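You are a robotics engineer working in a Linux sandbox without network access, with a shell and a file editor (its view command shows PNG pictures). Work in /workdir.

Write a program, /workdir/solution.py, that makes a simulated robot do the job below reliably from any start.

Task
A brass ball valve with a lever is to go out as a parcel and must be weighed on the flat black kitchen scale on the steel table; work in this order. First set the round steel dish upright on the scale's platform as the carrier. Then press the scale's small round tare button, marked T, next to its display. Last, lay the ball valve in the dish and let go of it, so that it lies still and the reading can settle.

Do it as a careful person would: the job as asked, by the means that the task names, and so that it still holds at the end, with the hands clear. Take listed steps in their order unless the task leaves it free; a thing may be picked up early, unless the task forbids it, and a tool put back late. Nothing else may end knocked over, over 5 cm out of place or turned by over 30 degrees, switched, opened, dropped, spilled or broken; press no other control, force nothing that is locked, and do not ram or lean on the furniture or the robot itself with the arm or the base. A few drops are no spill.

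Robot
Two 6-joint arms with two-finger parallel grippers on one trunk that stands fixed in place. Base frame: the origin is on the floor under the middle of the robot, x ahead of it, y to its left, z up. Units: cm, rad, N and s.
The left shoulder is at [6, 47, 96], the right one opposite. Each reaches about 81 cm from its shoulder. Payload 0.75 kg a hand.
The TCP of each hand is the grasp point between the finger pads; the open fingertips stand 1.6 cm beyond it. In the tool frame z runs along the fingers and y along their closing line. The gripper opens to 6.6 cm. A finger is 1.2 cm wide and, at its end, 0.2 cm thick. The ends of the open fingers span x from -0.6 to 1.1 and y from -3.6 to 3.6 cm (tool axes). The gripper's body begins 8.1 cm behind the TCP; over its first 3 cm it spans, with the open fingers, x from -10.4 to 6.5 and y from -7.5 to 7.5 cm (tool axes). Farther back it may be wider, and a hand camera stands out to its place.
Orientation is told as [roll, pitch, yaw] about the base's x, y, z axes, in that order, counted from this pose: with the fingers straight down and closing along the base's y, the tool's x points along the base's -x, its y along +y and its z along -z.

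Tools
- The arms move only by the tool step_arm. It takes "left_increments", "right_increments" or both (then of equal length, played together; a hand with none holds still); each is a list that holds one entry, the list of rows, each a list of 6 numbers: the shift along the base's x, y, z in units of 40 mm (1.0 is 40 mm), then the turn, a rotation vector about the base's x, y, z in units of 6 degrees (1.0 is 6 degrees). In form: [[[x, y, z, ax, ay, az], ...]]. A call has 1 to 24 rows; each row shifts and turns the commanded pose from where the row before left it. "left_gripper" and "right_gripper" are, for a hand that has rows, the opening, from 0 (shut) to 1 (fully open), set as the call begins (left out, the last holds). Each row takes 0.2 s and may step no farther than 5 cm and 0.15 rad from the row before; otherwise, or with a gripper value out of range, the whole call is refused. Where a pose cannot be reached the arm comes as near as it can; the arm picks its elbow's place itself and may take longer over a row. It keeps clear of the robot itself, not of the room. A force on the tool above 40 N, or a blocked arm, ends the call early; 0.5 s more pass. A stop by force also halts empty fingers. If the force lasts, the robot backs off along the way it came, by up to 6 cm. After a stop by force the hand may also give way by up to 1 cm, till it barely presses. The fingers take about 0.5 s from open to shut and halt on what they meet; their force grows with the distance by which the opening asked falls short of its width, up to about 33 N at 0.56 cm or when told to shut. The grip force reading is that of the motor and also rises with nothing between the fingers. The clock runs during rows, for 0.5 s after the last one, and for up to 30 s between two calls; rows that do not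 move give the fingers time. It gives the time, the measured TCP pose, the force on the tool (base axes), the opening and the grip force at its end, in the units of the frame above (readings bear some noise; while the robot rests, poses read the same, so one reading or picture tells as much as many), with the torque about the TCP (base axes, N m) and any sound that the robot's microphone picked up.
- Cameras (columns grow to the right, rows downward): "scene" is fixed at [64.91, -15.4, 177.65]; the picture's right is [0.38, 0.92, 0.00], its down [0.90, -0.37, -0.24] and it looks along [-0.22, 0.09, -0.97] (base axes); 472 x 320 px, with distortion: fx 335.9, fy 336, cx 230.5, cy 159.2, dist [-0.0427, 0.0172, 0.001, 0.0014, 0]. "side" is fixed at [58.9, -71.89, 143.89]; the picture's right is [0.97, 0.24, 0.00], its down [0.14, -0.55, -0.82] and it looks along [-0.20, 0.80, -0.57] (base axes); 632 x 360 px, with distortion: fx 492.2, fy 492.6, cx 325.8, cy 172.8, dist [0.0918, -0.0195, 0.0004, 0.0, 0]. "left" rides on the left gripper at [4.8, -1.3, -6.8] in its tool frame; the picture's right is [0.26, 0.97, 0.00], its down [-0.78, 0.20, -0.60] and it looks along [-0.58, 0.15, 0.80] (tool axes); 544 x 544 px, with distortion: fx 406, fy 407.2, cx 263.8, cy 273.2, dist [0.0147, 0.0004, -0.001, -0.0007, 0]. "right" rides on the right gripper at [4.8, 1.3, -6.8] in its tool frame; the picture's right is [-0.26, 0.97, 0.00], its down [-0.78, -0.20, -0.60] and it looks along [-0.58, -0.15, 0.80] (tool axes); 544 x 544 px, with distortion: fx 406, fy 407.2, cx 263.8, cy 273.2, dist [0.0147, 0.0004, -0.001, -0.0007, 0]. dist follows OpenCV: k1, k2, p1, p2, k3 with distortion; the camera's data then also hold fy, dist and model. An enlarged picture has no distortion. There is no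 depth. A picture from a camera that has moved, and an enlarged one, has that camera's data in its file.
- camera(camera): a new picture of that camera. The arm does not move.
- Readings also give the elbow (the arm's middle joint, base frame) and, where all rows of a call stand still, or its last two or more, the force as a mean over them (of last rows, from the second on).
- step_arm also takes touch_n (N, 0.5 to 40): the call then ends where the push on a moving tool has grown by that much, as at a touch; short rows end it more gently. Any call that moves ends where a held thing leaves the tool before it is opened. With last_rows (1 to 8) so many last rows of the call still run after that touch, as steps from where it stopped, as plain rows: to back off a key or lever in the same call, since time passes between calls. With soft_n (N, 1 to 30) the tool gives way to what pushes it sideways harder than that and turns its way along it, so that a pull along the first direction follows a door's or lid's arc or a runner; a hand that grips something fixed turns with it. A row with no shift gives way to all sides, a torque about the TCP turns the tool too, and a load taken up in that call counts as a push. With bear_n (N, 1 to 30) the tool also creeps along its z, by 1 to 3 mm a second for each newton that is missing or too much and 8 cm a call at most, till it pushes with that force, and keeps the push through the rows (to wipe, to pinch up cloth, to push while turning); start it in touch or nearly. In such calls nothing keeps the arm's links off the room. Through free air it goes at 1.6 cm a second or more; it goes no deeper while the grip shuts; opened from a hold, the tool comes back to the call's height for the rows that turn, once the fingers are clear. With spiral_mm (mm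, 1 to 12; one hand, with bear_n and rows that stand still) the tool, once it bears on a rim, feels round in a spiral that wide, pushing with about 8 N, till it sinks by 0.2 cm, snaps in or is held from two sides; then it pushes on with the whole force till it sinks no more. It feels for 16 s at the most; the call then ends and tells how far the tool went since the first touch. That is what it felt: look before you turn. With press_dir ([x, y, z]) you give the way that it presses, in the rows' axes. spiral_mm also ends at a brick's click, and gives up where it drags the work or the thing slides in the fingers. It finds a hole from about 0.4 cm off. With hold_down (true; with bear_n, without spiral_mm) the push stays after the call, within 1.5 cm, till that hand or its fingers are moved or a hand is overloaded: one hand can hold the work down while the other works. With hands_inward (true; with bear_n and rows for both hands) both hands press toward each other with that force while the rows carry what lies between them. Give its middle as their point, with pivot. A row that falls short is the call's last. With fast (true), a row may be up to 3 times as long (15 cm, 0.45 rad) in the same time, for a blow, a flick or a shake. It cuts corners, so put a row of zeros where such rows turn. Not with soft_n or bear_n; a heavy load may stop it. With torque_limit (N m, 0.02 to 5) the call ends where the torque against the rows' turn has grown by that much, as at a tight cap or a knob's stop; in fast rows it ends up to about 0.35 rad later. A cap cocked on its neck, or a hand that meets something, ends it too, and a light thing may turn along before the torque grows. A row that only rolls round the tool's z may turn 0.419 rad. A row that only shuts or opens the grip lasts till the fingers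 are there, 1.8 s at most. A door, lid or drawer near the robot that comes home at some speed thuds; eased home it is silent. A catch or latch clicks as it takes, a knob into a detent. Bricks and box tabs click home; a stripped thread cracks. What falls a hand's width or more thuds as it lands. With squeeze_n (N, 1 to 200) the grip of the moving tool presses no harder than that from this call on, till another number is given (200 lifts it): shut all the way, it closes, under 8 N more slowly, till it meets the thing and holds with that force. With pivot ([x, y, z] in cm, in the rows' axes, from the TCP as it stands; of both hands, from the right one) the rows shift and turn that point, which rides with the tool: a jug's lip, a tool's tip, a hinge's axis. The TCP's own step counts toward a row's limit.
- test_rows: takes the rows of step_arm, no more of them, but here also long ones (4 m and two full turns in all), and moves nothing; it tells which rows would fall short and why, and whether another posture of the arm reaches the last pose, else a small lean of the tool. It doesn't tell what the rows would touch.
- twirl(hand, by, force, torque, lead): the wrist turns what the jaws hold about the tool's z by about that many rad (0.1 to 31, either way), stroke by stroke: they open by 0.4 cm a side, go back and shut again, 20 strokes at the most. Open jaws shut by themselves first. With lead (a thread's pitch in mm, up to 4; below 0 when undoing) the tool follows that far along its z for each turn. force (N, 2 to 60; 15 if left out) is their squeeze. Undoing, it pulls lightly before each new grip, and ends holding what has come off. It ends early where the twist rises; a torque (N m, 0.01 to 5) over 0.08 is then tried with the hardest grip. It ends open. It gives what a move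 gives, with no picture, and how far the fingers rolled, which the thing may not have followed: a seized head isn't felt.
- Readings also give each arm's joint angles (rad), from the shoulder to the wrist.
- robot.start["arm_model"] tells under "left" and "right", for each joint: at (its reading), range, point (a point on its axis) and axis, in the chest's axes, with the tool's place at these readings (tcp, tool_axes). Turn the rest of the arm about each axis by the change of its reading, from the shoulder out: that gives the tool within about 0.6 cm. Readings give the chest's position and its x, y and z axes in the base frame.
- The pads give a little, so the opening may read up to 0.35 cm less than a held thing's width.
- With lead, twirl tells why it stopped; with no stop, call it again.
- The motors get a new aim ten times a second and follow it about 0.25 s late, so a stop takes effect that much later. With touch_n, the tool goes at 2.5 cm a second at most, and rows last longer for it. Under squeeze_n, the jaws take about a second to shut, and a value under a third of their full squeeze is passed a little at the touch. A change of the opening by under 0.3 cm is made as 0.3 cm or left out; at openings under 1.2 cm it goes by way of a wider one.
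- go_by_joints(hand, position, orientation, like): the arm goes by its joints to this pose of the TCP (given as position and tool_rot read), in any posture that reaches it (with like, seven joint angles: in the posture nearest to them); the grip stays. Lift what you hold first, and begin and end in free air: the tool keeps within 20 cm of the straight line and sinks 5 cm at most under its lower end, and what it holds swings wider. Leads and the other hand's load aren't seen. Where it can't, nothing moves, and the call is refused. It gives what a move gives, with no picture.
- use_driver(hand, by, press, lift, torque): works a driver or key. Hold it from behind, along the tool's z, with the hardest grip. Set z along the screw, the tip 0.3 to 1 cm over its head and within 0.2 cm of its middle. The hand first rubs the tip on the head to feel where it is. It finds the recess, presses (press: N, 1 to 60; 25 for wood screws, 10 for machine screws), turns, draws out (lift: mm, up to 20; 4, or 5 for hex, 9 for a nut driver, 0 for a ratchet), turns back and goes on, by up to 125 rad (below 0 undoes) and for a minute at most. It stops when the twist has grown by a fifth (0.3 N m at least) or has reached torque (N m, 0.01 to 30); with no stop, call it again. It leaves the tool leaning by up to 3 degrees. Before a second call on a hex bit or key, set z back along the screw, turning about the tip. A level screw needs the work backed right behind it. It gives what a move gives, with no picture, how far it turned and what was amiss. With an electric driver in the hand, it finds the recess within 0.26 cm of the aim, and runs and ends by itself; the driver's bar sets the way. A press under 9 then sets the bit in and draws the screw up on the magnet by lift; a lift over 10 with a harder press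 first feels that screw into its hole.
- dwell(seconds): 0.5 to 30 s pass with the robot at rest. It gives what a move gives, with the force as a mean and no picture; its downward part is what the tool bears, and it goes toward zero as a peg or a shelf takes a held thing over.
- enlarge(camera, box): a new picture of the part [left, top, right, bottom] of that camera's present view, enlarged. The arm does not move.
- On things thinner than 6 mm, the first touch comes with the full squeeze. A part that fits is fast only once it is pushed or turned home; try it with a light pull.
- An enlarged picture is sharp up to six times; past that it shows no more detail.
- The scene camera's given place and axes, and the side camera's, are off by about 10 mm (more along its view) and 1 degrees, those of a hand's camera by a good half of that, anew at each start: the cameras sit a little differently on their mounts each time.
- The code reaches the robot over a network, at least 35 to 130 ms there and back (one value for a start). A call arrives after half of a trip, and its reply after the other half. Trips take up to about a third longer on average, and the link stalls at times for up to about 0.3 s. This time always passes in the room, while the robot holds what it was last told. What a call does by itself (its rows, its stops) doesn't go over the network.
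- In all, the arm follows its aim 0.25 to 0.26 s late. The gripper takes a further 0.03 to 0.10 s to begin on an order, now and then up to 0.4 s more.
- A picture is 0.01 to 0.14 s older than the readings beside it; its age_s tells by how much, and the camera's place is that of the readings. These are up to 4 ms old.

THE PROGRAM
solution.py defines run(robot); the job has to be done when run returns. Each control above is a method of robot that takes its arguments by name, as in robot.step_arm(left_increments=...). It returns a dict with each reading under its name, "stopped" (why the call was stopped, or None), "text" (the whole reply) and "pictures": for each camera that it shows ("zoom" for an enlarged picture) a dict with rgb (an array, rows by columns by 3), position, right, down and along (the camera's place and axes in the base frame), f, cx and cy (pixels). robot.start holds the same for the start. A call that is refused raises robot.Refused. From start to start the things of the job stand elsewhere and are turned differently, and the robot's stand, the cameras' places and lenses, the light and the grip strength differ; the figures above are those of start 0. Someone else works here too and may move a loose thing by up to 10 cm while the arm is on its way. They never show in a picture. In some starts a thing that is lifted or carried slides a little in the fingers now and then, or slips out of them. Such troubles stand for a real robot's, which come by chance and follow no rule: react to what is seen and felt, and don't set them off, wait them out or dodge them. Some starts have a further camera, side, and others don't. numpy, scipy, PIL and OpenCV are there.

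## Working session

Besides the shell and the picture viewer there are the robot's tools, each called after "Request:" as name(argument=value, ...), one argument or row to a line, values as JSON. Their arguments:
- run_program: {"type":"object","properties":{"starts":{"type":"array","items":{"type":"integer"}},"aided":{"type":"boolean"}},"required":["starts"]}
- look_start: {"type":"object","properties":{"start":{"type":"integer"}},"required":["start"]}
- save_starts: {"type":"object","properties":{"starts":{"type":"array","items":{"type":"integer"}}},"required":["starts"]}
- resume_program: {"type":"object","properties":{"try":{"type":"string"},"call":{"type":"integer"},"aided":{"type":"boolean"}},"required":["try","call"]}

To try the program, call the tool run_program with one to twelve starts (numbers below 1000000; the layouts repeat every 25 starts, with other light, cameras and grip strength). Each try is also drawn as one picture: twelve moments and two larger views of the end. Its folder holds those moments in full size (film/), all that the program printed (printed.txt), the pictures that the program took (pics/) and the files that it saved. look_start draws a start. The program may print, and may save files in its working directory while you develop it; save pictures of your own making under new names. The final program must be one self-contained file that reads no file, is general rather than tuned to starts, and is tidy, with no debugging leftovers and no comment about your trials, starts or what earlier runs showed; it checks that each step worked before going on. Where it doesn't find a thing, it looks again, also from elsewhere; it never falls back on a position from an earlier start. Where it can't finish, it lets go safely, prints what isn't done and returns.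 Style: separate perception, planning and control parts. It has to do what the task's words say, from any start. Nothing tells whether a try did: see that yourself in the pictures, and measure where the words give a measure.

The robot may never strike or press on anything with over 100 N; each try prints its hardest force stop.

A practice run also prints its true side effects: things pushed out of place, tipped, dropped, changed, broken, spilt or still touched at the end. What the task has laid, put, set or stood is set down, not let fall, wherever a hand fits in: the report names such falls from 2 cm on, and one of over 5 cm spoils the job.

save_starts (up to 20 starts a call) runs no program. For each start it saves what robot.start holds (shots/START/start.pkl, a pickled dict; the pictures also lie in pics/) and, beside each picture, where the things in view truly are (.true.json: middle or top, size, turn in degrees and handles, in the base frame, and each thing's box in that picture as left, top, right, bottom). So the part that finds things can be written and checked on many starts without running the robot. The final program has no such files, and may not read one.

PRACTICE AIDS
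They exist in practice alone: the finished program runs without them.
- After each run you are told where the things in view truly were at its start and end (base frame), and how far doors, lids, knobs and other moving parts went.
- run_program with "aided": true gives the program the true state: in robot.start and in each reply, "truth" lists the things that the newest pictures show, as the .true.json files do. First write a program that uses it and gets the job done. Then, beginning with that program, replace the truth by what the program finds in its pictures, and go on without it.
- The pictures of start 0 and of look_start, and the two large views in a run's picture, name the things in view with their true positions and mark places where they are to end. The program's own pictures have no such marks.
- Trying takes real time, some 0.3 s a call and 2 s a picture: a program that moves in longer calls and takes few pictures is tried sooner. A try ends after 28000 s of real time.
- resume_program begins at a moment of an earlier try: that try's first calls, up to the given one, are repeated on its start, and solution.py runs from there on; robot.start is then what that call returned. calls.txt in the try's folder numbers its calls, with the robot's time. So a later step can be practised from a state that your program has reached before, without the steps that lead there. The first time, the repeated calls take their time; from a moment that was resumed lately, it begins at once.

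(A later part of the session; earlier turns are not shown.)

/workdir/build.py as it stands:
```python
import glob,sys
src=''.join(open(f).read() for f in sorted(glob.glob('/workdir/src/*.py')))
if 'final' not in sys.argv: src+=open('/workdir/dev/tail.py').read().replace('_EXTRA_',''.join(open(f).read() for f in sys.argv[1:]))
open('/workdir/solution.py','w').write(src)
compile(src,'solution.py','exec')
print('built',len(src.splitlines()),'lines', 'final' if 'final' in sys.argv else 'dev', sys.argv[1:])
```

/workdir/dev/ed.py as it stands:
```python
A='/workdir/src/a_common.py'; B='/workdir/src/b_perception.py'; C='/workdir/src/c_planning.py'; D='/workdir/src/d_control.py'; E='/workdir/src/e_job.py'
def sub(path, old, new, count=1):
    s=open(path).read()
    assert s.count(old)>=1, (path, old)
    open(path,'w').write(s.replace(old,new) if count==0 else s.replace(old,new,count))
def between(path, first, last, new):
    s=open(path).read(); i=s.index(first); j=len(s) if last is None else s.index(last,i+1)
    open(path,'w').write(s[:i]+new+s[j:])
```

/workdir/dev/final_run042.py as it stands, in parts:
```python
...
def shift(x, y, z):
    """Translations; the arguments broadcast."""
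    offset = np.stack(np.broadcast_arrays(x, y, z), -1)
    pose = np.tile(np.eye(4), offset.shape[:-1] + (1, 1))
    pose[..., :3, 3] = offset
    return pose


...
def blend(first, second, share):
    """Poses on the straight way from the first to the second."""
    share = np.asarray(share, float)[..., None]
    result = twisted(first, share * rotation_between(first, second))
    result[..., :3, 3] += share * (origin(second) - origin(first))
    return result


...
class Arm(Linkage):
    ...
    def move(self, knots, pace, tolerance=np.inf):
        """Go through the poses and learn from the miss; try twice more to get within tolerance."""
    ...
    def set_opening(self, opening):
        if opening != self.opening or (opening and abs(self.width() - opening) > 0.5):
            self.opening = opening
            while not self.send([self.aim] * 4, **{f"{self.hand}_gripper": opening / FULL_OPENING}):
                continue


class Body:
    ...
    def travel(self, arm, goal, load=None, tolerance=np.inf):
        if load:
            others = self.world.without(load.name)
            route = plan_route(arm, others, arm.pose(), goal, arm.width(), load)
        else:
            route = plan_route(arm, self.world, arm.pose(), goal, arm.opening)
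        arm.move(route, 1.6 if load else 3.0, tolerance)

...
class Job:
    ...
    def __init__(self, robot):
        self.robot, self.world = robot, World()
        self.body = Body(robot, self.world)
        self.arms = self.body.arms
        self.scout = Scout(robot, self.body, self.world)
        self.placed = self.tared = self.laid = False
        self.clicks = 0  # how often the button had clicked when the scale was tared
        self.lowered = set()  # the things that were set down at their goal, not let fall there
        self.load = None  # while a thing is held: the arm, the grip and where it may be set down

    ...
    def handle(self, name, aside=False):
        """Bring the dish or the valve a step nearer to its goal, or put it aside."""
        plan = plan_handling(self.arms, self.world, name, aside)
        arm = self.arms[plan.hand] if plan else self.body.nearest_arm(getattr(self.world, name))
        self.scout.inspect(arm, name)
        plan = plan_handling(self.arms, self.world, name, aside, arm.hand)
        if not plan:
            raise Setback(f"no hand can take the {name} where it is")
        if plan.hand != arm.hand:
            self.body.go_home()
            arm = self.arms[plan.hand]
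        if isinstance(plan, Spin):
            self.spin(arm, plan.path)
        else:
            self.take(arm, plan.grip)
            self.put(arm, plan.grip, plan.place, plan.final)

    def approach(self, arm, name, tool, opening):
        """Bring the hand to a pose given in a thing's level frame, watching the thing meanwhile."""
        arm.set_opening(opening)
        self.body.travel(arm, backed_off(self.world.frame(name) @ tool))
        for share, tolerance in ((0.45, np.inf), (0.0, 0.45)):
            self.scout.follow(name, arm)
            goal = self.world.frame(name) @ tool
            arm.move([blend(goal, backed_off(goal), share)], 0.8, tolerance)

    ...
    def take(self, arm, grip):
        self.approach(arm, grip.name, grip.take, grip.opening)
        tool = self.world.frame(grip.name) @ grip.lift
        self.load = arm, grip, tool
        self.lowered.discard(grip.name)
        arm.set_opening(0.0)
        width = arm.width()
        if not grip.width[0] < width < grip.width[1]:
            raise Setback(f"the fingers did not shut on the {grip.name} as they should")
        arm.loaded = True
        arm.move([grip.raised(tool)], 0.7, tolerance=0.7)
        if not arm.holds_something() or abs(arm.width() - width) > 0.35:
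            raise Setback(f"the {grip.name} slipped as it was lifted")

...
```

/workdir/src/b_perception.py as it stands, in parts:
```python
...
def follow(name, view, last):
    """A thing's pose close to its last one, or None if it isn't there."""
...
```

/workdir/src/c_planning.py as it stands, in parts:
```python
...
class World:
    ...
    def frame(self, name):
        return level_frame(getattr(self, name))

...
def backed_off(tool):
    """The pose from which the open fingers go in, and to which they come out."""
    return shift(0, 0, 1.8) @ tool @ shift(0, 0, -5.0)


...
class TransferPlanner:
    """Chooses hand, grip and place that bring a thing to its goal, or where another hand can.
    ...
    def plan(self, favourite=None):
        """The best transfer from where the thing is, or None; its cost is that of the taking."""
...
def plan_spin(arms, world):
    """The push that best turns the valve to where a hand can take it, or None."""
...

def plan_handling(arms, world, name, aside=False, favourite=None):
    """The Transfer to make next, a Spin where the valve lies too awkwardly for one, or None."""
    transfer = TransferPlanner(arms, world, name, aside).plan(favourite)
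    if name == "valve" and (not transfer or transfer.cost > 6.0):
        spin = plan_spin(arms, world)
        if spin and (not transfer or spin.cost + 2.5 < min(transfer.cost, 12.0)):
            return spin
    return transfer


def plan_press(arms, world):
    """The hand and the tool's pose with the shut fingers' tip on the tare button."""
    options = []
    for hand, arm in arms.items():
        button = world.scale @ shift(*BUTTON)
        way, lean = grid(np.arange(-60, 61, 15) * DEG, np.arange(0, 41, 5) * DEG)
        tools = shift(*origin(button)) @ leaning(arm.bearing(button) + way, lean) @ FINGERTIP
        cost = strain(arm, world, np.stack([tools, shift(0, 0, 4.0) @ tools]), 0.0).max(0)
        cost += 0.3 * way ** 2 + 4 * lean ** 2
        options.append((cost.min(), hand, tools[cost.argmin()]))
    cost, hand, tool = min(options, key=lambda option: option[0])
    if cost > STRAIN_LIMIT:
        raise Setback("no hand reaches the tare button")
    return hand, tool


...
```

```bash
cd /workdir && cat src/b_perception.py
```

```text
# ===================================================================================== Perception
# A model is fitted with eight numbers: a turn of the camera about its pivot (3), and the thing's
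# shift (3), turn about the vertical and roll about its own x. Each has a spread that tells how
# far it may be off; a spread of nought holds it fixed.

def spreads(camera=0.0, level=0.0, height=0.0, yaw=0.0, roll=0.0):
    return np.array([camera, camera, camera, level, level, height, yaw, roll])


def displaced(pose, change):
    upright = turn("z", change[..., 6]) @ shift(*-origin(pose)) @ pose @ turn("x", change[..., 7])
    upright[..., :3, 3] = origin(pose) + change[..., 3:6]
    return upright


@dataclass
class Sighting:
    pose: np.ndarray
    camera_turn: np.ndarray
    score: float


def best_of(fits, least=0.0):
    """The Sighting with the best score, if that is above the least; else None."""
    return max((fit for fit in fits if fit and fit.score > least), key=lambda fit: fit.score,
               default=None)


class View:
    """A picture without distortion, and where its camera is."""

    def __init__(self, picture):
        self.focal = np.array([picture["f"], picture.get("fy", picture["f"])], float)
        self.centre = np.array([picture["cx"], picture["cy"]], float)
        lens = np.array([[self.focal[0], 0, self.centre[0]],
                         [0, self.focal[1], self.centre[1]], [0, 0, 1]])
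        self.size = picture["rgb"].shape[1::-1]
        distortion = np.array(picture.get("dist", np.zeros(5)), float)
        maps = cv2.initUndistortRectifyMap(lens, distortion, None, lens, self.size, cv2.CV_32FC1)
        self.rgb = cv2.remap(np.asarray(picture["rgb"], np.float32), *maps, cv2.INTER_LINEAR,
                             borderMode=cv2.BORDER_REPLICATE)
        self.clear = np.pad(np.ones((self.size[1] - 6, self.size[0] - 6), np.uint8), 3)
        u, _, v = np.linalg.svd(np.array([picture[k] for k in ("right", "down", "along")]).T)
        self.pose = shift(*picture["position"])
        self.pose[:3, :3] = u @ v
        self.pivot = origin(self.pose).copy()
        grey = cv2.GaussianBlur(self.rgb.mean(2), (0, 0), 0.8)
        self.slope = np.stack(np.gradient(grey)[::-1], -1)

    def relative(self, pose, change):
        """The thing's pose in the camera's frame, with both changed."""
        return inverse(twisted(self.pose, change[..., :3], self.pivot)) @ displaced(pose, change)

    def pinhole(self, points):
        return self.centre + self.focal * points[..., :2] / np.maximum(points[..., 2:], 0.3)

    def pixels(self, points):
        return self.pinhole(apply(inverse(self.pose), points))

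    def on_level(self, pixels, height):
        """Where the rays through these pixels meet a level plane."""
        flat = (np.asarray(pixels) - self.centre) / self.focal
        rays = np.concatenate([flat, np.ones_like(flat[..., :1])], -1) @ self.pose[:3, :3].T
        eye = origin(self.pose)
        return eye + rays * (height - eye[2]) / np.minimum(rays[..., 2:], -0.02)

    def pixels_per_cm(self, point):
        return self.focal[0] / max(apply(inverse(self.pose), point)[2], 3.0)

    def lookup(self, image, pixels):
        """The image's values at the nearest pixels."""
        column = np.clip(pixels[..., 0] + 0.5, 0, self.size[0] - 1).astype(int)
        row = np.clip(pixels[..., 1] + 0.5, 0, self.size[1] - 1).astype(int)
        return image[row, column]

    def shows(self, points):
        return self.lookup(self.clear, self.pixels(points)) > 0

    def covered(self, points):
        """A copy in which what lies behind the hull of these points is left out of all fits."""
        view = copy.copy(self)
        view.clear = self.clear.copy()
        hull = cv2.convexHull(self.pixels(points).clip(-9e3, 9e3).astype(np.int32))
        cv2.fillConvexPoly(view.clear, hull, 0)
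        cv2.polylines(view.clear, [hull], True, 0, 9)
        return view

    def tints(self):
        """Green over blue and red over green, as logarithms and without the colour cast."""
        log = np.log(cv2.GaussianBlur(self.rgb, (0, 0), 0.7) + 12)
        tints = np.stack([log[..., 1] - log[..., 2], log[..., 0] - log[..., 1]])
        neutral = (self.rgb.max(2) < 245) & (self.rgb.min(2) > 60) & (tints[0] < 0.4)
        if neutral.sum() > 100:
            tints -= np.median(tints[:, neutral], 1)[:, None, None]
        return tints


def solve(residuals, change, spread, steps):
    """A Gauss-Newton step on a batched residual function, with the spreads as a prior."""
    free = np.flatnonzero(spread)
    probes = np.tile(change, (len(free) + 1, 1))
    probes[np.arange(1, len(probes)), free] += steps[free]
    values = residuals(probes)
    slopes = (values[1:] - values[0]) / steps[free, None]
    prior = spread[free] ** -2.0
    result = change.copy()
    result[free] -= np.linalg.solve(slopes @ slopes.T + np.diag(prior),
                                    slopes @ values[0] + prior * change[free])
    return result


class Outline:
    """Edges as points and tangents; a side of 1 is brighter on the right hand, 0 is unknown."""

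    def __init__(self, *curves):
        self.points = np.concatenate([(c[1:] + c[:-1]) / 2 for c, _ in curves])
        tangents = np.concatenate([np.diff(c, axis=0) for c, _ in curves])
        self.tangents = tangents / np.linalg.norm(tangents, axis=1, keepdims=True)
        self.sides = np.concatenate([np.full(len(c) - 1, side) for c, side in curves])

    def project(self, view, relative, stride=1):
        """Pixels and unit normals of the points."""
        pixels = view.pinhole(apply(relative, self.points[::stride]))
        along = view.pinhole(apply(relative, (self.points + 0.02 * self.tangents)[::stride]))
        along -= pixels
        along /= np.linalg.norm(along, axis=-1, keepdims=True) + 1e-9
        return pixels, along[..., ::-1] * (-1, 1)

    def edges(self, view, relative, span):
        """For each point the best edge within span pixels: where, its normal, seen, found."""
        pixels, normals = self.project(view, relative)
        offsets = np.arange(-span - 0.5, span + 0.6, 0.5)
        probes = (pixels[:, None] + offsets[:, None] * normals[:, None]).astype(np.float32)
        slope = cv2.remap(view.slope, probes[..., 0], probes[..., 1], cv2.INTER_LINEAR)
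        across = (slope * normals[:, None]).sum(-1)
        strength = np.where(self.sides[:, None], across * self.sides[:, None], abs(across))
        strength *= abs(across) > 0.85 * np.linalg.norm(slope, axis=-1)
        before, middle, after = strength[:, :-2], strength[:, 1:-1], strength[:, 2:]
        peaks = middle * ((middle >= before) & (middle >= after) & (middle > 1.5))
        merit = np.sqrt(peaks) * np.exp(-0.5 * (offsets[1:-1] / span) ** 2)
        best = np.arange(len(pixels)), merit.argmax(1)
        bend = np.minimum(before[best] - 2 * middle[best] + after[best], -1e-6)
        offset = offsets[1 + best[1]] + (0.25 * (before[best] - after[best]) / bend).clip(-.3, .3)
        seen = view.lookup(view.clear, pixels) > 0
        places = pixels + offset[:, None] * normals
        return places, normals, seen, seen & (merit[best] > 0)

    def refine(self, view, pose, change, spread, span, least=0.45):
        """Draw the outline onto the picture's edges; gives the change and how well it lies.

        The score suffers where less than the share least of the outline is in view.
        """
        while True:
            places, normals, seen, found = self.edges(view, view.relative(pose, change), span)
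            if found.sum() < 12:
                return change, 0.0

            def misses(changes):
                pixels = view.pinhole(apply(view.relative(pose, changes), self.points[found]))
                return ((pixels - places[found]) * normals[found]).sum(-1)

            if span <= 1.5:
                close = np.exp(-0.5 * misses(change) ** 2).sum()
                return change, close / max(seen.sum(), least * len(seen))
            for _ in range(2):
                noise = np.hypot(0.3 * span, misses(change)) * np.sqrt(found.sum() / 40)
                change = solve(lambda c: misses(c) / noise, change, spread, np.full(8, 1e-4))
            span = max(1.5, 0.72 * span)

    def promising(self, view, pose, changes, tolerance, count):
        """Those of the changes that best line the outline up with the picture's blurred edges."""
        slope = view.slope / np.sqrt((view.slope ** 2).sum(-1, keepdims=True) + 16)
        slope = slope * view.clear[..., None]
        x, y = slope[..., 0], slope[..., 1]
        field = cv2.GaussianBlur(np.dstack([x * x - y * y, 2 * x * y, x * x + y * y]),
                                 (0, 0), tolerance)
        field = field[..., :2] / (field[..., 2:] + 0.25 / tolerance)
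        field = np.where(view.clear[..., None], field, 0)
        stride = max(1, len(self.points) // 56)
        merits, places = [], []
        for part in np.array_split(changes, len(changes) // 4000 + 1):
            pixels, normals = self.project(view, view.relative(pose, part), stride)
            x, y, here = normals[..., 0], normals[..., 1], view.lookup(field, pixels)
            seen = np.maximum(view.lookup(view.clear, pixels).mean(-1), 0.7)
            agreement = here[..., 0] * (x * x - y * y) + here[..., 1] * 2 * x * y
            merits.append(agreement.mean(-1) / seen)
            places.append(pixels[:, ::12].astype(np.float32))
        merits, places = np.concatenate(merits), np.concatenate(places)
        chosen = []
        for index in np.argsort(-merits)[:600]:
            if all(abs(places[index] - places[other]).max() > tolerance for other in chosen):
                chosen.append(index)
                if len(chosen) == count:
                    break
        return changes[chosen]

    def fit(self, view, pose, spread, samples=12000, tolerance=0.8, least=0.45):
        """The best fit near a pose; tolerance (cm) is how closely the search has to hit it."""
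        span = float(np.clip(tolerance * view.pixels_per_cm(origin(pose)), 2.5, 16))
        changes = spread * np.random.default_rng(0).uniform(-2, 2, (samples, 8))
        seeds = self.promising(view, pose, changes, 0.7 * span, 14)
        fits = [self.refine(view, pose, seed, spread, 1.5 * span, least)
                for seed in (np.zeros(8), *seeds)]
        change, score = max(fits, key=lambda fit: fit[1] - 0.004 * (
            (fit[0] / np.maximum(spread, 1e-6)) ** 2).sum())
        return Sighting(displaced(pose, change), change[:3], score)


def circle(centre, radius, count):
    angle = np.linspace(0, 2 * np.pi, count + 1)
    return centre + radius * np.stack([np.cos(angle), np.sin(angle), 0 * angle], -1)


def line(first, second, count):
    return np.linspace(first, second, count + 1)


def rounded_box(centre, half, radius, step):
    """The sides and corners of a level box, counter-clockwise, as separate curves."""
    signs = np.array([(1, 1, 0), (-1, 1, 0), (-1, -1, 0), (1, -1, 0)])
    hubs = centre + signs * (half[0] - radius, half[1] - radius, 0)
    arcs = [circle(hub, radius, 20)[5 * i:5 * i + 6] for i, hub in enumerate(hubs)]
    ends = [(arcs[i - 1][-1], arcs[i][0]) for i in range(4)]
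    sides = [line(a, b, int(np.linalg.norm(a - b) / step)) for a, b in ends]
    return sides + (arcs if radius else [])


def scale_outline(eye=None):
    """The scale's top; given the eye (scale frame), without edges that show their flank."""
    rim = rounded_box(np.zeros(3), SCALE_HALF, SCALE_CORNER, 0.45)
    if eye is not None:
        rim = [c for c in rim
               if np.cross(c[-1] - c[0], eye - c[0])[2] > -np.linalg.norm(c[-1] - c[0])]
    window = rounded_box(np.array(DISPLAY), DISPLAY_HALF, 0.0, 0.25)
    return Outline(*[(curve, 1) for curve in rim], *[(curve, -1) for curve in window])


def dish_outline(eye):
    """The dish's rim, and as much of its floor's edge as the eye (dish frame) sees over the rim."""
    floor = circle((0, 0, DISH_FLOOR_HEIGHT), DISH_FLOOR, 90)
    over_rim = floor + (eye - floor) * DISH_DEPTH / (eye[2] - DISH_FLOOR_HEIGHT)
    seen = np.flatnonzero(np.linalg.norm(over_rim[:-1, :2], axis=1) < DISH_RIM - 0.3)
    return Outline((circle((0, 0, DISH_HEIGHT), DISH_RIM, 110), 0),
                   *[(floor[i:i + 2], 0) for i in seen])


def finger_outline(opening):
    """The edges of both fingers that the hand's camera sees against the room (tool frame)."""
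    curves, inset = [], (0.15, 0, 0)
    for side, corners in zip((1, -1), finger_corners(opening, (0.0, 0.3, 2.6, 4.0))):
        curves += [(line(corners[1, 1, 1], corners[2, 1, 1], 23), side),
                   (line(corners[0, 0, 0] + inset, corners[0, 1, 0] - inset, 12), side),
                   (line(corners[3, 0, 0], corners[1, 0, 0], 25), side)]
    return Outline(*curves)


def rings(*sections, sides=12):
    """Points round the x axis, for sections given as place and radius."""
    return np.array([(x, radius * np.sin(angle), radius * np.cos(angle))
                     for x, radius in sections for angle in np.arange(sides) * 2 * np.pi / sides])


def slab(outline, low, high):
    """A level plate with this half outline, mirrored in y."""
    return np.array([(x, side * y, z) for x, y in outline for side in (-1, 1) for z in (low, high)])


# The valve's convex parts (two nuts, body, stem, lever, grip), each with its tone in brass_tones.
VALVE_PARTS = (
    (rings((-VALVE_HALF, 1.38), (-4.1, 1.53), (-1.72, 1.53), sides=6), 1.0),
    (rings((1.72, 1.53), (4.1, 1.53), (VALVE_HALF, 1.38), sides=6), 1.0),
    (rings((-1.72, 1.15), (-0.6, VALVE_RADIUS), (0.6, VALVE_RADIUS), (1.72, 1.15)), 0.0),
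    (rings((1.5, 0.75), (2.7, 0.75), (3.45, 0.5), sides=8)[:, ::-1], 0.0),
    (slab(((0.0, 0.7), (1.63, 0.7)), 2.7, 2.9), 0.0),
    (slab(((1.63, 0.81), (3.55, 0.81), (4.1, 0.57), (4.35, 0.2)), 2.95, 3.45), 1.6),
)


def ramp(values, low, high):
    return np.clip((values - low) / (high - low), 0, 1)


def brass_tones(view):
    """About 1 on brass, 1.6 on the lever's yellow grip and 0 elsewhere."""
    yellow, red = view.tints()
    yellow = yellow - 1.5 * np.maximum(red - 0.3, 0)
    return (ramp(yellow, 0.12, 0.28) + 0.6 * ramp(yellow, 0.44, 0.58)).astype(np.float32)


class ValvePatch:
    """The part of a picture round a guessed place, compared with renderings of the valve."""
    SIZE, PIXELS_PER_CM = 256, 14.0

    def __init__(self, view, tones, place):
        self.view = view
        self.zoom = self.PIXELS_PER_CM / view.pixels_per_cm(place)
        self.corner = view.pixels(place) - self.SIZE / 2 / self.zoom
        warp = np.c_[self.zoom * np.eye(2), -self.zoom * self.corner]
        trust = view.clear * (1 - 0.7 * ramp(view.rgb.min(2), 200, 235) * (tones < 0.5))
        self.tones, self.trust = (
            cv2.pyrDown(cv2.warpAffine(image.astype(np.float32), warp, (self.SIZE, self.SIZE)))
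            for image in (tones, trust))

    def render(self, relative):
        image = np.zeros((self.SIZE, self.SIZE), np.float32)
< truncated lines 308-326 >
...       """The pose moved over the table to where it best covers the patch, and its merit."""
        drawn = cv2.pyrDown(self.render(self.view.relative(pose, np.zeros(8))))[12:-12, 12:-12]
        tones, trust = (cv2.pyrDown(image) for image in (self.tones * self.trust, self.trust))
        merit = (2 * cv2.matchTemplate(tones, drawn, cv2.TM_CCORR)
                 - cv2.matchTemplate(trust, drawn ** 2, cv2.TM_CCORR))
        _, best, _, where = cv2.minMaxLoc(merit)
        pixel = self.view.pixels(origin(pose)) + (np.array(where) - 12) * 4 / self.zoom
        return best, shift(*(self.view.on_level(pixel, pose[2, 3]) - origin(pose))) @ pose

    def refine(self, pose, spread, least=0.5):
        reach = self.view.focal[0] / self.view.pixels_per_cm(origin(pose))
        change = np.zeros(8)
        for blur in (3.0, 3.0, 2.0, 2.0, 1.4, 1.4, 1.0, 1.0, 1.0):
            def misses(changes):
                return np.array([cv2.GaussianBlur(self.trust * (self.render(relative) - self.tones),
                                                  (0, 0), blur).ravel()
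                                 for relative in self.view.relative(pose, changes)]) * blur / 4

            steps = 0.07 * blur * np.array([*[1 / reach] * 3, 1, 1, 1, 0.3, 0.4])
            change = solve(misses, change, spread, steps)
        return Sighting(displaced(pose, change), change[:3], self.likeness(pose, change, least))


def fit_valve(view, tones, place, spread):
    """The best fit of the valve near a place, standing on its foot or lying on a side."""
    patch = ValvePatch(view, tones, place)
    fits = []
    for roll, count, doubt in ((0.0, 3, 0.0), (105 * DEG, 1, 0.03), (-105 * DEG, 1, 0.03)):
        poses = shift(*place) @ turn("z", np.arange(0, 360, 15) * DEG) @ turn("x", roll)
        seeds = sorted(map(patch.slide, poses), key=lambda seed: -seed[0])[:count]
        free = spread + spreads(yaw=30 * DEG, roll=20 * DEG if roll else 0.0)
        for _, pose in seeds:
            fit = patch.refine(pose, free)
            fits.append(replace(fit, score=fit.score - doubt))
    return best_of(fits)


def brass_places(view, tones, height):
    """Places on a level where brass shows, each fit for the valve's middle; likeliest first."""
    count, _, stats, centres = cv2.connectedComponentsWithStats(
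        ((tones > 0.6) & (view.clear > 0)).astype(np.uint8))
    places = view.on_level(centres[1:], height + 0.8)
    areas = np.array([stats[i + 1, cv2.CC_STAT_AREA] / view.pixels_per_cm(places[i]) ** 2
                      for i in range(count - 1)])
    groups = []
    free = (areas > 0.3) & (areas < 60) & (abs(places[:, 0] - 58) < 40) & (abs(places[:, 1]) < 65)
    while free.any() and len(groups) < 8:
        largest = np.flatnonzero(free)[areas[free].argmax()]
        apart = np.linalg.norm(centres[1:] - centres[1 + largest], axis=1)
        group = free & (apart < 8 * view.pixels_per_cm(places[largest]))
        middle = np.average(centres[1:][group], 0, np.sqrt(areas[group]))
        groups.append(view.on_level(middle, height + 0.8) - (0, 0, 0.8))
        free &= ~group
    return groups


def find_valve(view, guess, spread, anywhere):
    """The valve near a guess, or anywhere at its height, or None.

    Other brass fittings resemble it, so a fit has to be better where nothing tells its place.
    It may be worse in a coarse picture, where the lever can lose its colour.
    """
    tones, coarse = brass_tones(view), view.pixels_per_cm(origin(guess)) < 6.5
    fits = [fit_valve(view, tones, place, spread + spreads(level=3.0))
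            for place in brass_places(view, tones, guess[2, 3])
            if anywhere or distance(shift(*place), guess) < STRAY]
    return best_of(fits, 0.78 if anywhere else 0.55 if coarse else 0.7)


def fit_dish(view, guess, spread):
    """The best fit of the dish within twice the spread of a guess."""
    outline = dish_outline(apply(inverse(guess), origin(view.pose)))
    rough = outline.fit(view, guess, spread, samples=int(8000 + 150 * spread[3] ** 2))
    outline = dish_outline(apply(inverse(rough.pose), origin(view.pose)))
    start = np.r_[rough.camera_turn, origin(rough.pose) - origin(guess), 0, 0]
    change, score = outline.refine(view, guess, start, spread, 3.0)
    return Sighting(displaced(guess, change), change[:3], score)


def find_dish(view, world, guess, spread, reach):
    """The dish close to a guess or else within twice the reach, however it rests there, or None."""
    level = shift(*origin(guess)[:2], world.table)
    farther = (fit_dish(view, rest, spread + spreads(level=reach)).pose
               for rest in (level, *world.dish_rests(guess)))
    for place in itertools.chain([guess], farther):
        fit = best_of((fit_dish(view, rest, spread + spreads(level=1.2))
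                       for rest in world.dish_rests(place)), 0.55)
        if fit:
            return fit
    return None


def find_scale(view, guess, spread):
    """The scale within twice the spread of a guess, or None."""
    if spread[6] > 10 * DEG:
        rough = scale_outline().fit(view, guess, spread, int(20000 + 500 * spread[3] ** 2), 1.3)
        near = np.minimum(spread, spreads(np.inf, 1.0, np.inf, 3 * DEG))
        return best_of(find_scale(view, rough.pose @ turn("z", way), near) for way in (0, np.pi))
    fit = scale_outline(apply(inverse(guess), origin(view.pose))).fit(view, guess, spread)
    window = Outline(*[(c, -1) for c in rounded_box(np.array(DISPLAY), DISPLAY_HALF, 0.0, 0.25)])
    found = window.edges(view, view.relative(fit.pose, np.r_[fit.camera_turn, np.zeros(5)]), 2.0)[3]
    return fit if fit.score > 0.55 and found.mean() > 0.5 else None


def find_fingers(view, tool, opening):
    """The tool near its reading, by the fingers in its own camera's view, or None."""
    searches = (spreads(0.4 * DEG, 0.6, 0.6), 6000), (spreads(0.6 * DEG, 1.0, 1.0), 30000)
    outline = finger_outline(opening)
    return best_of((outline.fit(view, tool, *search, 0.3) for search in searches), 0.7)


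def redness(view):
    yellow, red = view.tints()
    return ramp(red - np.maximum(yellow, 0), 0.35, 0.7)


def bottle_likeness(view, red, poses):
    """For each pose, how well the bottle's flanks and foot part what is red from what isn't."""
    eye = apply(inverse(poses), origin(view.pose))
    borders = [(side, z, 0.97) for side in (-90, 90) for z in (0.8, 2.0, 3.2, 12.5, 14.0)]
    borders += [(side, 0.1, 0.9) for side in (-50, -25, 0, 25, 50)]
    side, z, width = np.array(borders).T
    angle = np.arctan2(eye[:, 1], eye[:, 0])[:, None] + side * DEG
    outward = np.stack([np.cos(angle), np.sin(angle), 0 * angle], -1)
    half = np.r_[BOTTLE_HALF, 0]
    edge = outward * half ** 2 * (width / np.linalg.norm(outward * half, axis=-1))[..., None]
    edge[..., 2] = z
    contrast, seen = 0.0, True
    for step, sign in ((-0.7, 0.5), (-0.3, 0.5), (0.3, -0.5), (0.8, -0.5)):
        pixels = view.pixels(apply(poses, edge + step * outward))
        contrast = contrast + sign * view.lookup(red, pixels)
        seen = seen & (view.lookup(view.clear, pixels) > 0)
    return (contrast * seen).sum(1) / np.maximum(seen.sum(1), 11)


def find_bottle(views, table):
    """The pose of the red bottle that suits all the views best, or None."""
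    reds = [redness(view) for view in views]
    x, y = grid(np.arange(30, 95, 0.4), np.arange(-65, 55, 0.4))
    feet = np.stack([x, y, np.full(len(x), table)], -1)
    near = [view.lookup(cv2.dilate(red, np.ones((9, 9))), view.pixels(feet + (0, 0, 1))) > 0.5
            for view, red in zip(views, reds)]
    feet = feet[np.any(near, 0)]
    if not len(feet):
        return None
    index, yaw = grid(np.arange(len(feet)), np.arange(0, 180, 20) * DEG)
    poses = shift(*feet[index].T) @ turn("z", yaw)
    scores = np.array([bottle_likeness(view, red, poses) for view, red in zip(views, reds)])
    best = scores.sum(0).argmax()
    return poses[best] if scores[:, best].max() > 0.4 else None


def read_display(view, scale):
    """Whether the display shows "0 g"; None where it is unclear or the dish juts over it."""
    down, right = grid(np.arange(1.05, -1.05, -0.025), np.arange(2.85, -2.85, -0.025))
    points = apply(scale, DISPLAY + np.stack([down, right, 0 * down], -1))
    if not view.shows(points).all():
        return None
    pixels = view.pixels(points).astype(np.float32).reshape(len(np.unique(down)), -1, 2)
    grey = cv2.remap(view.rgb.mean(2), pixels[..., 0], pixels[..., 1], cv2.INTER_LINEAR)
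    grey = cv2.GaussianBlur(grey, (0, 0), 1.2)
    depth = cv2.morphologyEx(grey, cv2.MORPH_BLACKHAT, np.ones((19, 19)))
    ink = (depth > max(0.5 * np.percentile(depth, 98), 8)).astype(np.uint8)
    _, labels, stats, _ = cv2.connectedComponentsWithStats(ink)
    glyphs = sorted((left, i) for i, (left, _, _, _, area) in enumerate(stats) if i and area > 90)
    if len(glyphs) < 2 or ink[0].sum() > 20:
        return None
    first = labels == glyphs[0][1]
    loops, links = cv2.findContours(first.astype(np.uint8), cv2.RETR_CCOMP, cv2.CHAIN_APPROX_NONE)
    holes = [cv2.boundingRect(loop)[3] for loop, link in zip(loops, links[0]) if link[3] >= 0]
    return len(glyphs) == 2 and max(holes, default=0) > 0.55 * first.any(1).sum()


def past(view, name, pose):
    """The view without what the dish, the valve or a hand hides."""
    if name == "dish":
        points = thing_balls("dish")[0] * (1.08, 1.08, 1.05)
    elif name == "valve":
        points = 1.15 * np.concatenate([part for part, _ in VALVE_PARTS])
    else:
        centres, radii, _ = hand_balls(FULL_OPENING)
        ways = np.r_[np.eye(3), -np.eye(3)]
        points = np.concatenate([centres + np.outer(radii, way) for way in ways])
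    return view.covered(apply(pose, points))


def outline_in(view, name, pose):
    eye = apply(inverse(pose), origin(view.pose))
    return dish_outline(eye) if name == "dish" else scale_outline(eye)


def can_follow(name, view, last):
    """Whether enough of a thing would show in a view to tell if it is still there."""
    if name == "valve":
        return True
    return view.shows(apply(last, outline_in(view, name, last).points)).mean() > 0.15


def follow(name, view, last):
    """A thing's pose close to its last one, or None if it isn't there."""
    if name == "valve":
        free = spreads(0.3 * DEG, 0.8, 0.4, 10 * DEG, 0.0 if is_upright(last) else 10 * DEG)
        fit = ValvePatch(view, brass_tones(view), origin(last)).refine(last, free, least=0.1)
        return fit.pose if fit.score > 0.76 and distance(fit.pose, last) < 3.0 else None
    free = spreads(0.3 * DEG, 0.7, 0.25, 1 * DEG * (name == "scale"))
    fit = outline_in(view, name, last).fit(view, last, free, 6000, 0.3, least=0.2)
    return fit.pose if fit.score > 0.5 else None


def sight(world, name, view, spread, target=None):
    """A thing in a view, or None: sought round a target, else its last place, else anywhere."""
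    last = getattr(world, name)
    anywhere = last is None and target is None
    guess = shift(53, 0, 0) if anywhere else last.copy() if target is None else shift(*target)
    wide = 20.0 if anywhere else STRAY / 2
    if name == "scale":
        if world.dish is not None:
            view = past(view, "dish", world.dish)
        guess[2, 3] = world.table + SCALE_HEIGHT
        fit = last is not None and find_scale(view, last, spread + spreads(level=1.2, yaw=1 * DEG))
        return fit or find_scale(view, guess, spreads(spread[0], wide, 0.8, 90 * DEG))
    if name == "dish":
        return find_dish(view, world, guess, spread, wide)
    for _ in range(2):
        guess[2, 3] = world.valve_height(guess)
        fit = find_valve(view, guess, spread, anywhere)
        if not fit or abs(world.valve_height(fit.pose) - guess[2, 3]) < 0.5:
            break
        guess = fit.pose.copy()
    return fit


class Eyes:
    """Takes pictures and keeps what has been learnt of the cameras' true places."""

    def __init__(self, robot):
        self.robot = robot
        self.fixed = {name: np.eye(4) for name in ("scene", "side")
                      if name in robot.start["pictures"]}
        self.latest = {}
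        self.mounts = {}
        self.proven = set()  # the hands whose camera's mount has been measured

    def corrected(self, camera, picture):
        view = View(picture)
        view.pose = self.fixed[camera] @ view.pose
        view.pivot = origin(view.pose)
        return view

    def from_room(self, camera):
        picture = self.robot.camera(camera=camera)["pictures"][camera]
        self.latest[camera] = self.corrected(camera, picture)
        return self.latest[camera]

    def close_up(self, camera, point, radius):
        """An enlarged view of a fixed camera round a point, or None if it doesn't show it."""
        whole = self.latest[camera]
        if not whole.shows(point):
            return None
        size = np.array(whole.size)
        half = size * min(radius * whole.pixels_per_cm(point) / size[1], 0.5)
        centre = whole.pixels(point).clip(half, size - half)
        box = [int(value) for value in (*(centre - half), *(centre + half))]
        picture = self.robot.enlarge(camera=camera, box=box)["pictures"]["zoom"]
        return self.corrected(camera, picture)

    def register(self, camera, scale):
        """Correct a fixed camera's place, so that it sees the scale where a hand has seen it.

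        A camera that can't make the scale out, as in glare, is not relied on any more.
        """
        view = self.from_room(camera)
        fit = find_scale(view, scale, spreads(camera=0.7 * DEG, level=1.4, height=1.2))
        if fit:
            pose = shift(*(origin(scale) - origin(fit.pose))) @ twisted(view.pose, fit.camera_turn)
            self.fixed[camera] = pose @ inverse(view.pose) @ self.fixed[camera]
            view.pose, view.pivot = pose, origin(pose)
        else:
            del self.fixed[camera], self.latest[camera]

    def from_hand(self, arm):
        """A hand's view; the first that shows the fingers clearly tells how the camera sits."""
        view = View(self.robot.camera(camera=arm.hand)["pictures"][arm.hand])
        if arm.hand not in self.proven:
            fit = find_fingers(view, arm.measured(), arm.width())
            if fit:
                self.proven.add(arm.hand)
            fit = fit or Sighting(arm.measured(), np.zeros(3), 0.0)
            self.mounts[arm.hand] = inverse(fit.pose) @ twisted(view.pose, fit.camera_turn)
        view.pose, view.pivot = arm.pose() @ self.mounts[arm.hand], origin(arm.pose())
        for finger in finger_corners(arm.width(), (0.0, 5.5)):
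            view = view.covered(apply(arm.pose(), finger.reshape(-1, 3)))
        return view

    def past_hand(self, camera, arm):
        """The view of a hand's own camera or of a fixed one, without what that hand hides."""
        if camera == arm.hand:
            return self.from_hand(arm)
        return past(self.from_room(camera), "hand", arm.pose())
```

```bash
cd /workdir && cat > /tmp/e.py <<'EOF'
exec(open('/workdir/dev/ed.py').read())
between(C,'def plan_handling','def plan_press','''def plan_handling(arms, world, name, aside=False, spins=0, favourite=None):
    """The Transfer to make next, a Spin where the valve lies too awkwardly for one, or None.

    The more spins there have been, the more another one has to gain.
    """
    transfer = TransferPlanner(arms, world, name, aside).plan(favourite)
    bar = min(transfer.cost, 12.0) - 2.5 * (1 + spins) if transfer else np.inf
    spin = plan_spin(arms, world) if name == "valve" and bar > 3.5 else None
    return spin if spin and spin.cost < bar else transfer


''')
sub(E,'''        self.lowered = set()''','''        self.spins = 0  # how often the valve has been swung round on the table
        self.lowered = set()''')
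sub(E,'plan_handling(self.arms, self.world, name, aside)','plan_handling(self.arms, self.world, name, aside, self.spins)')
sub(E,'plan_handling(self.arms, self.world, name, aside, arm.hand)','plan_handling(self.arms, self.world, name, aside, self.spins, arm.hand)')
between(E,'    def approach','        tool = self.world.frame(grip.name) @ grip.lift','''    def approach(self, arm, name, tool, opening, exact=False):
        """Bring the hand to a pose given in a thing's level frame, watching the thing meanwhile."""
        arm.set_opening(opening)
        self.body.travel(arm, backed_off(self.world.frame(name) @ tool))
        for share, tolerance in ((0.45, np.inf), (0.0, 0.45), (0.0, 0.3))[:3 if exact else 2]:
            self.scout.follow(name, arm)
            goal = self.world.frame(name) @ tool
            arm.move([blend(goal, backed_off(goal), share)], 0.8, tolerance)

    def spin(self, arm, path):
        self.approach(arm, "valve", path[0], 0.0)
        self.spins += 1
        tools = self.world.frame("valve") @ path
        arm.move(tools[1:], 0.45)
        arm.move([shift(0, 0, 0.5) @ tools[-1] @ shift(0, 0, -2.0), backed_off(tools[-1])], 1.0)

    def take(self, arm, grip):
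        delicate = grip.name == "valve" and grip.doubt > 2.0
        self.approach(arm, grip.name, grip.take, grip.opening, exact=delicate)
''')
EOF
python /tmp/e.py && awk 'length>100' src/*.py; python build.py && cat dev/tr.sh
```

```text
built 1918 lines dev []
#!/bin/bash
# tr.sh RUN FROM TO [grep -v pattern]
awk -v a=$2 -v b=$3 '{ if (match($0,/^\[[0-9]+ /) || match($0,/^\[[0-9]+\]/)) n=substr($0,2,RLENGTH-2)+0; if (n>=a && n<=b) print }' /workdir/runs/$1/trace.txt | grep -v "${4:-zzzz}" | sed 's/  */ /g; s/, view, /,/; s/Sighting//; s/cam \[0. 0. 0.\] //; s/ tilt 0//g; s/ [0-9]*s\]/]/; s/([0-9.]*s) //' | cut -c1-${W:-210}
```

Request:
run_program(
  starts=[23,7,13,15,3,18,21,24],
  aided=true,
)

```text
start 23: the program ran to its end; ended at 414 s after 151 calls; force stops 0; side effects: none; picture: runs/046_start23/film.png
truly, at the start (base frame, cm): steel parts dish middle [44.4, -14.6, 87.1], turned 34.0 degrees; kitchen scale pan top [59.2, 18.0, 86.8], turned -90.0 degrees; kitchen scale tare button middle [48.8, 12.5, 86.9], slid to -0.0 (shut 0.0, open 0.2); ball valve middle [65.4, 3.3, 87.2], turned -120.0 degrees; kitchen scale middle [57.4, 18.0, 85.9], turned -90.0 degrees; stirring rod middle [50.0, -36.5, 85.3], turned 4.0 degrees; ball valve lever middle [64.6, 2.0, 89.8], turned to 0.0 degrees (shut 90.0, open 0.0)
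truly, at the end (base frame, cm): steel parts dish middle [59.2, 17.5, 88.9], turned 66.0 degrees; kitchen scale pan top [59.2, 18.0, 86.8], turned -90.0 degrees; kitchen scale tare button middle [48.8, 12.5, 86.9], slid to -0.0 (shut 0.0, open 0.2); ball valve middle [73.7, 7.3, 87.2], turned -140.0 degrees; safety goggles middle [44.0, -48.0, 88.7], turned -70.0 degrees; stirring rod middle [50.0, -36.5, 85.3], turned 4.0 degrees; kitchen scale middle [57.4, 18.0, 85.9], turned -90.0 degrees; lab beaker middle [59.8, -50.0, 89.7], turned 0.0 degrees
truly, parts that move: kitchen scale tare button slides from 0 (shut) to 2 (open) mm: -0 at the start, -0 to 2 on the way, -0 at the end; ball valve lever turns from 90 (shut) to 0 (open) degrees: 0 at the start, 0 to 0 on the way, 0 at the end
   !! heard 79 click
Setback: the valve is not where it was seen
Setback: no hand can take the valve where it is
Setback: no hand can take the valve where it is
Setback: no hand can take the valve where it is
Setback: no hand can take the valve where it is
Setback: no hand can take the valve where it is
Setback: no hand can take the valve where it is
Setback: no hand can take the valve where it is
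Setback: no hand can take the valve where it is
Setback: no hand can take the valve where it is
Setback: no hand can take the valve where it is
Setback: no hand can take the valve where it is
Setback: no hand can take the valve where it is
Setback: no hand can take the valve where it is
Setback: no hand can take the valve where it is
Setback: no hand can take the valve where it is
Not done: laying the valve in the dish
calls 151 clock 413.7 stops 0

start 7: the program ran to its end; ended at 252 s after 138 calls; force stops 0; side effects: none; picture: runs/046_start7/film.png
truly, at the start (base frame, cm): steel parts dish middle [43.7, -15.1, 87.1], turned -55.0 degrees; kitchen scale pan top [53.8, 8.9, 86.8], turned -90.0 degrees; kitchen scale tare button middle [43.4, 3.4, 86.9], slid to -0.0 (shut 0.0, open 0.2); ball valve middle [67.8, -7.7, 87.2], turned 125.0 degrees; kitchen scale middle [52.0, 8.9, 85.9], turned -90.0 degrees; ball valve lever middle [66.9, -6.5, 89.8], turned to 0.0 degrees (shut 90.0, open 0.0)
truly, at the end (base frame, cm): steel parts dish middle [53.6, 8.7, 88.9], turned -53.0 degrees; kitchen scale pan top [53.8, 8.9, 86.8], turned -90.0 degrees; kitchen scale tare button middle [43.4, 3.4, 86.9], slid to -0.0 (shut 0.0, open 0.2); ball valve middle [54.3, 9.4, 90.4], turned 52.0 degrees; ball valve lever middle [55.2, 10.5, 93.0], turned to 0.0 degrees (shut 90.0, open 0.0); stirring rod middle [50.0, -56.5, 85.3], turned 4.0 degrees; kitchen scale middle [52.0, 8.9, 85.9], turned -90.0 degrees; safety goggles middle [44.0, -68.0, 88.7], turned -70.0 degrees
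truly, parts that move: kitchen scale tare button slides from 0 (shut) to 2 (open) mm: -0 at the start, -0 to 2 on the way, -0 at the end; ball valve lever turns from 90 (shut) to 0 (open) degrees: 0 at the start, 0 to 0 on the way, 0 at the end
   !! heard 80 click
Done: the valve lies in the dish on the tared scale.
calls 138 clock 252.2 stops 0

start 13: the program ran to its end; ended at 294 s after 161 calls; force stops 0; side effects: none; picture: runs/046_start13/film.png
truly, at the start (base frame, cm): steel parts dish middle [48.1, -18.5, 87.1], turned 87.0 degrees; kitchen scale pan top [59.9, 8.0, 86.8], turned -90.0 degrees; kitchen scale tare button middle [49.5, 2.5, 86.9], slid to -0.0 (shut 0.0, open 0.2); ball valve middle [75.3, -17.5, 87.2], turned 83.0 degrees; stirring rod middle [50.0, -46.5, 85.3], turned 4.0 degrees; kitchen scale middle [58.1, 8.0, 85.9], turned -90.0 degrees; safety goggles middle [44.0, -58.0, 88.7], turned -70.0 degrees; ball valve lever middle [75.5, -16.0, 89.8], turned to 0.0 degrees (shut 90.0, open 0.0); washing-up liquid middle [78.1, -36.0, 96.2], turned -90.0 degrees; lab beaker middle [59.8, -60.0, 89.7], turned 0.0 degrees
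truly, at the end (base frame, cm): steel parts dish middle [60.1, 7.4, 88.9], turned 123.0 degrees; kitchen scale pan top [59.9, 8.0, 86.8], turned -90.0 degrees; kitchen scale tare button middle [49.5, 2.5, 86.9], slid to -0.0 (shut 0.0, open 0.2); ball valve middle [61.3, 6.9, 90.4], turned -28.0 degrees; stirring rod middle [50.0, -46.5, 85.3], turned 4.0 degrees; safety goggles middle [44.0, -58.0, 88.7], turned -70.0 degrees
truly, parts that move: kitchen scale tare button slides from 0 (shut) to 2 (open) mm: -0 at the start, -0 to 2 on the way, -0 at the end; ball valve lever turns from 90 (shut) to 0 (open) degrees: 0 at the start, 0 to 0 on the way, 0 at the end
   !! heard 79 click
Done: the valve lies in the dish on the tared scale.
calls 161 clock 293.4 stops 0

start 15: the program ran to its end; ended at 307 s after 173 calls; force stops 0; side effects: none; picture: runs/046_start15/film.png
truly, at the start (base frame, cm): steel parts dish middle [40.9, -13.1, 87.1], turned -108.0 degrees; kitchen scale pan top [53.8, 16.0, 86.8], turned -90.0 degrees; kitchen scale tare button middle [43.4, 10.5, 86.9], slid to -0.0 (shut 0.0, open 0.2); ball valve middle [74.1, -15.7, 87.2], turned 42.0 degrees; kitchen scale middle [52.0, 16.0, 85.9], turned -90.0 degrees; stirring rod middle [50.0, -41.5, 85.3], turned 4.0 degrees
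truly, at the end (base frame, cm): steel parts dish middle [53.6, 15.8, 88.9], turned -78.0 degrees; kitchen scale pan top [53.8, 16.0, 86.8], turned -90.0 degrees; kitchen scale tare button middle [43.4, 10.5, 86.9], slid to -0.0 (shut 0.0, open 0.2); ball valve middle [53.5, 15.8, 90.4], turned 13.0 degrees; safety goggles middle [44.0, -53.0, 88.7], turned -70.0 degrees; stirring rod middle [50.0, -41.5, 85.3], turned 4.0 degrees; ball valve lever middle [55.0, 16.2, 93.0], turned to 0.0 degrees (shut 90.0, open 0.0); kitchen scale middle [52.0, 16.0, 85.9], turned -90.0 degrees; lab beaker middle [59.8, -55.0, 89.7], turned 0.0 degrees
truly, parts that move: kitchen scale tare button slides from 0 (shut) to 2 (open) mm: -0 at the start, -0 to 2 on the way, -0 at the end; ball valve lever turns from 90 (shut) to 0 (open) degrees: 0 at the start, 0 to 0 on the way, 0 at the end
   !! heard 57 click
Setback: the valve is not where it was seen
Done: the valve lies in the dish on the tared scale.
calls 173 clock 306.8 stops 0

start 3: the program ran to its end; ended at 437 s after 241 calls; force stops 0; side effects: none; picture: runs/046_start3/film.png
truly, at the start (base frame, cm): steel parts dish middle [41.3, -21.8, 87.1], turned -22.0 degrees; kitchen scale pan top [58.8, 8.0, 86.8], turned -90.0 degrees; kitchen scale tare button middle [48.4, 2.5, 86.9], slid to -0.0 (shut 0.0, open 0.2); ball valve middle [75.0, -17.4, 87.2], turned 46.0 degrees; kitchen scale middle [57.0, 8.0, 85.9], turned -90.0 degrees; stirring rod middle [50.0, -46.5, 85.3], turned 4.0 degrees
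truly, at the end (base frame, cm): steel parts dish middle [58.7, 7.5, 88.9], turned 19.0 degrees; kitchen scale pan top [58.8, 8.0, 86.8], turned -90.0 degrees; kitchen scale tare button middle [48.4, 2.5, 86.9], slid to -0.0 (shut 0.0, open 0.2); ball valve middle [59.7, 6.6, 89.8], turned -50.0 degrees; stirring rod middle [50.0, -46.5, 85.3], turned 4.0 degrees; safety goggles middle [44.0, -58.0, 88.7], turned -70.0 degrees; kitchen scale middle [57.0, 8.0, 85.9], turned -90.0 degrees
truly, parts that move: kitchen scale tare button slides from 0 (shut) to 2 (open) mm: -0 at the start, -0 to 2 on the way, -0 at the end; ball valve lever turns from 90 (shut) to 0 (open) degrees: 0 at the start, 0 to 0.1 on the way, 0.1 at the end
Setback: the dish is not where it was seen
   !! heard 91 click
Setback: the left arm was held up: stopped in row 11 (left hand): the held thing left the tool; the commanded pose is now the measured one
Setback: the valve is not where it was seen
Done: the valve lies in the dish on the tared scale.
calls 241 clock 437.3 stops 1

start 18: the program ran to its end; ended at 322 s after 161 calls; force stops 0; side effects: none; picture: runs/046_start18/film.png
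truly, at the start (base frame, cm): steel parts dish middle [39.8, -4.8, 87.1], turned 93.0 degrees; kitchen scale pan top [53.8, 28.6, 86.8], turned -90.0 degrees; kitchen scale tare button middle [43.4, 23.1, 86.9], slid to -0.0 (shut 0.0, open 0.2); ball valve middle [62.6, -5.3, 87.2], turned 162.0 degrees; kitchen scale middle [52.0, 28.6, 85.9], turned -90.0 degrees; ball valve lever middle [61.2, -4.8, 89.8], turned to 0.0 degrees (shut 90.0, open 0.0); stirring rod middle [50.0, -31.5, 85.3], turned 4.0 degrees; safety goggles middle [44.0, -43.0, 88.7], turned -70.0 degrees
truly, at the end (base frame, cm): steel parts dish middle [53.9, 27.6, 88.9], turned 118.0 degrees; kitchen scale pan top [53.8, 28.6, 86.8], turned -90.0 degrees; kitchen scale tare button middle [43.4, 23.1, 86.9], slid to -0.0 (shut 0.0, open 0.2); ball valve middle [53.8, 27.7, 90.4], turned -49.0 degrees; safety goggles middle [44.0, -43.0, 88.7], turned -70.0 degrees; ball valve lever middle [54.8, 26.6, 93.0], turned to 0.0 degrees (shut 90.0, open 0.0); stirring rod middle [50.0, -31.5, 85.3], turned 4.0 degrees; kitchen scale middle [52.0, 28.6, 85.9], turned -90.0 degrees; lab beaker middle [59.8, -45.0, 89.7], turned 0.0 degrees
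truly, parts that move: kitchen scale tare button slides from 0 (shut) to 2 (open) mm: -0 at the start, -0 to 2 on the way, -0 at the end; ball valve lever turns from 90 (shut) to 0 (open) degrees: 0 at the start, 0 to 0 on the way, 0 at the end
   !! heard 53 click
Setback: the valve is not where it was seen
   !! out of reach at call 78
Setback: the left arm was held up: out of reach
Done: the valve lies in the dish on the tared scale.
calls 161 clock 322.2 stops 0

start 21: the program ran to its end; ended at 216 s after 125 calls; force stops 0; side effects: none; picture: runs/046_start21/film.png
truly, at the start (base frame, cm): steel parts dish middle [40.6, -18.4, 87.1], turned 99.0 degrees; kitchen scale pan top [53.8, 7.4, 86.8], turned -90.0 degrees; kitchen scale tare button middle [43.4, 1.9, 86.9], slid to -0.0 (shut 0.0, open 0.2); ball valve middle [66.2, -8.5, 87.2], turned -12.0 degrees; kitchen scale middle [52.0, 7.4, 85.9], turned -90.0 degrees; ball valve lever middle [67.7, -8.8, 89.8], turned to 0.0 degrees (shut 90.0, open 0.0)
truly, at the end (base frame, cm): steel parts dish middle [53.7, 7.2, 88.9], turned 127.0 degrees; kitchen scale pan top [53.8, 7.4, 86.8], turned -90.0 degrees; kitchen scale tare button middle [43.4, 1.9, 86.9], slid to -0.0 (shut 0.0, open 0.2); ball valve middle [54.4, 8.0, 90.4], turned 50.0 degrees; safety goggles middle [44.0, -53.0, 88.7], turned -70.0 degrees; stirring rod middle [50.0, -41.5, 85.3], turned 4.0 degrees; ball valve lever middle [55.3, 9.1, 93.0], turned to 0.0 degrees (shut 90.0, open 0.0); kitchen scale middle [52.0, 7.4, 85.9], turned -90.0 degrees; lab beaker middle [59.8, -55.0, 89.7], turned 0.0 degrees
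truly, parts that move: kitchen scale tare button slides from 0 (shut) to 2 (open) mm: -0 at the start, -0 to 2 on the way, -0 at the end; ball valve lever turns from 90 (shut) to 0 (open) degrees: 0 at the start, 0 to 0 on the way, 0 at the end
   !! heard 82 click
Done: the valve lies in the dish on the tared scale.
calls 125 clock 216.1 stops 0

start 24: the program ran to its end; ended at 169 s after 104 calls; force stops 0; side effects: none; picture: runs/046_start24/film.png
truly, at the start (base frame, cm): steel parts dish middle [45.6, -23.8, 87.1], turned -82.0 degrees; kitchen scale pan top [53.8, 2.5, 86.8], turned -90.0 degrees; kitchen scale tare button middle [43.4, -3.0, 86.9], slid to -0.0 (shut 0.0, open 0.2); ball valve middle [71.8, -30.9, 87.2], turned -52.0 degrees; kitchen scale middle [52.0, 2.5, 85.9], turned -90.0 degrees
truly, at the end (base frame, cm): steel parts dish middle [53.6, 2.4, 88.9], turned -33.0 degrees; kitchen scale pan top [53.8, 2.5, 86.8], turned -90.0 degrees; kitchen scale tare button middle [43.4, -3.0, 86.9], slid to -0.0 (shut 0.0, open 0.2); ball valve middle [53.9, 2.5, 90.4], turned 31.0 degrees; stirring rod middle [50.0, -56.5, 85.3], turned 4.0 degrees; ball valve lever middle [55.2, 3.2, 93.0], turned to 0.0 degrees (shut 90.0, open 0.0); safety goggles middle [44.0, -68.0, 88.7], turned -70.0 degrees
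truly, parts that move: kitchen scale tare button slides from 0 (shut) to 2 (open) mm: -0 at the start, -0 to 2 on the way, -0 at the end; ball valve lever turns from 90 (shut) to 0 (open) degrees: 0 at the start, 0 to 0 on the way, 0 at the end
   !! heard 58 click
Done: the valve lies in the dish on the tared scale.
calls 104 clock 169.0 stops 0
```

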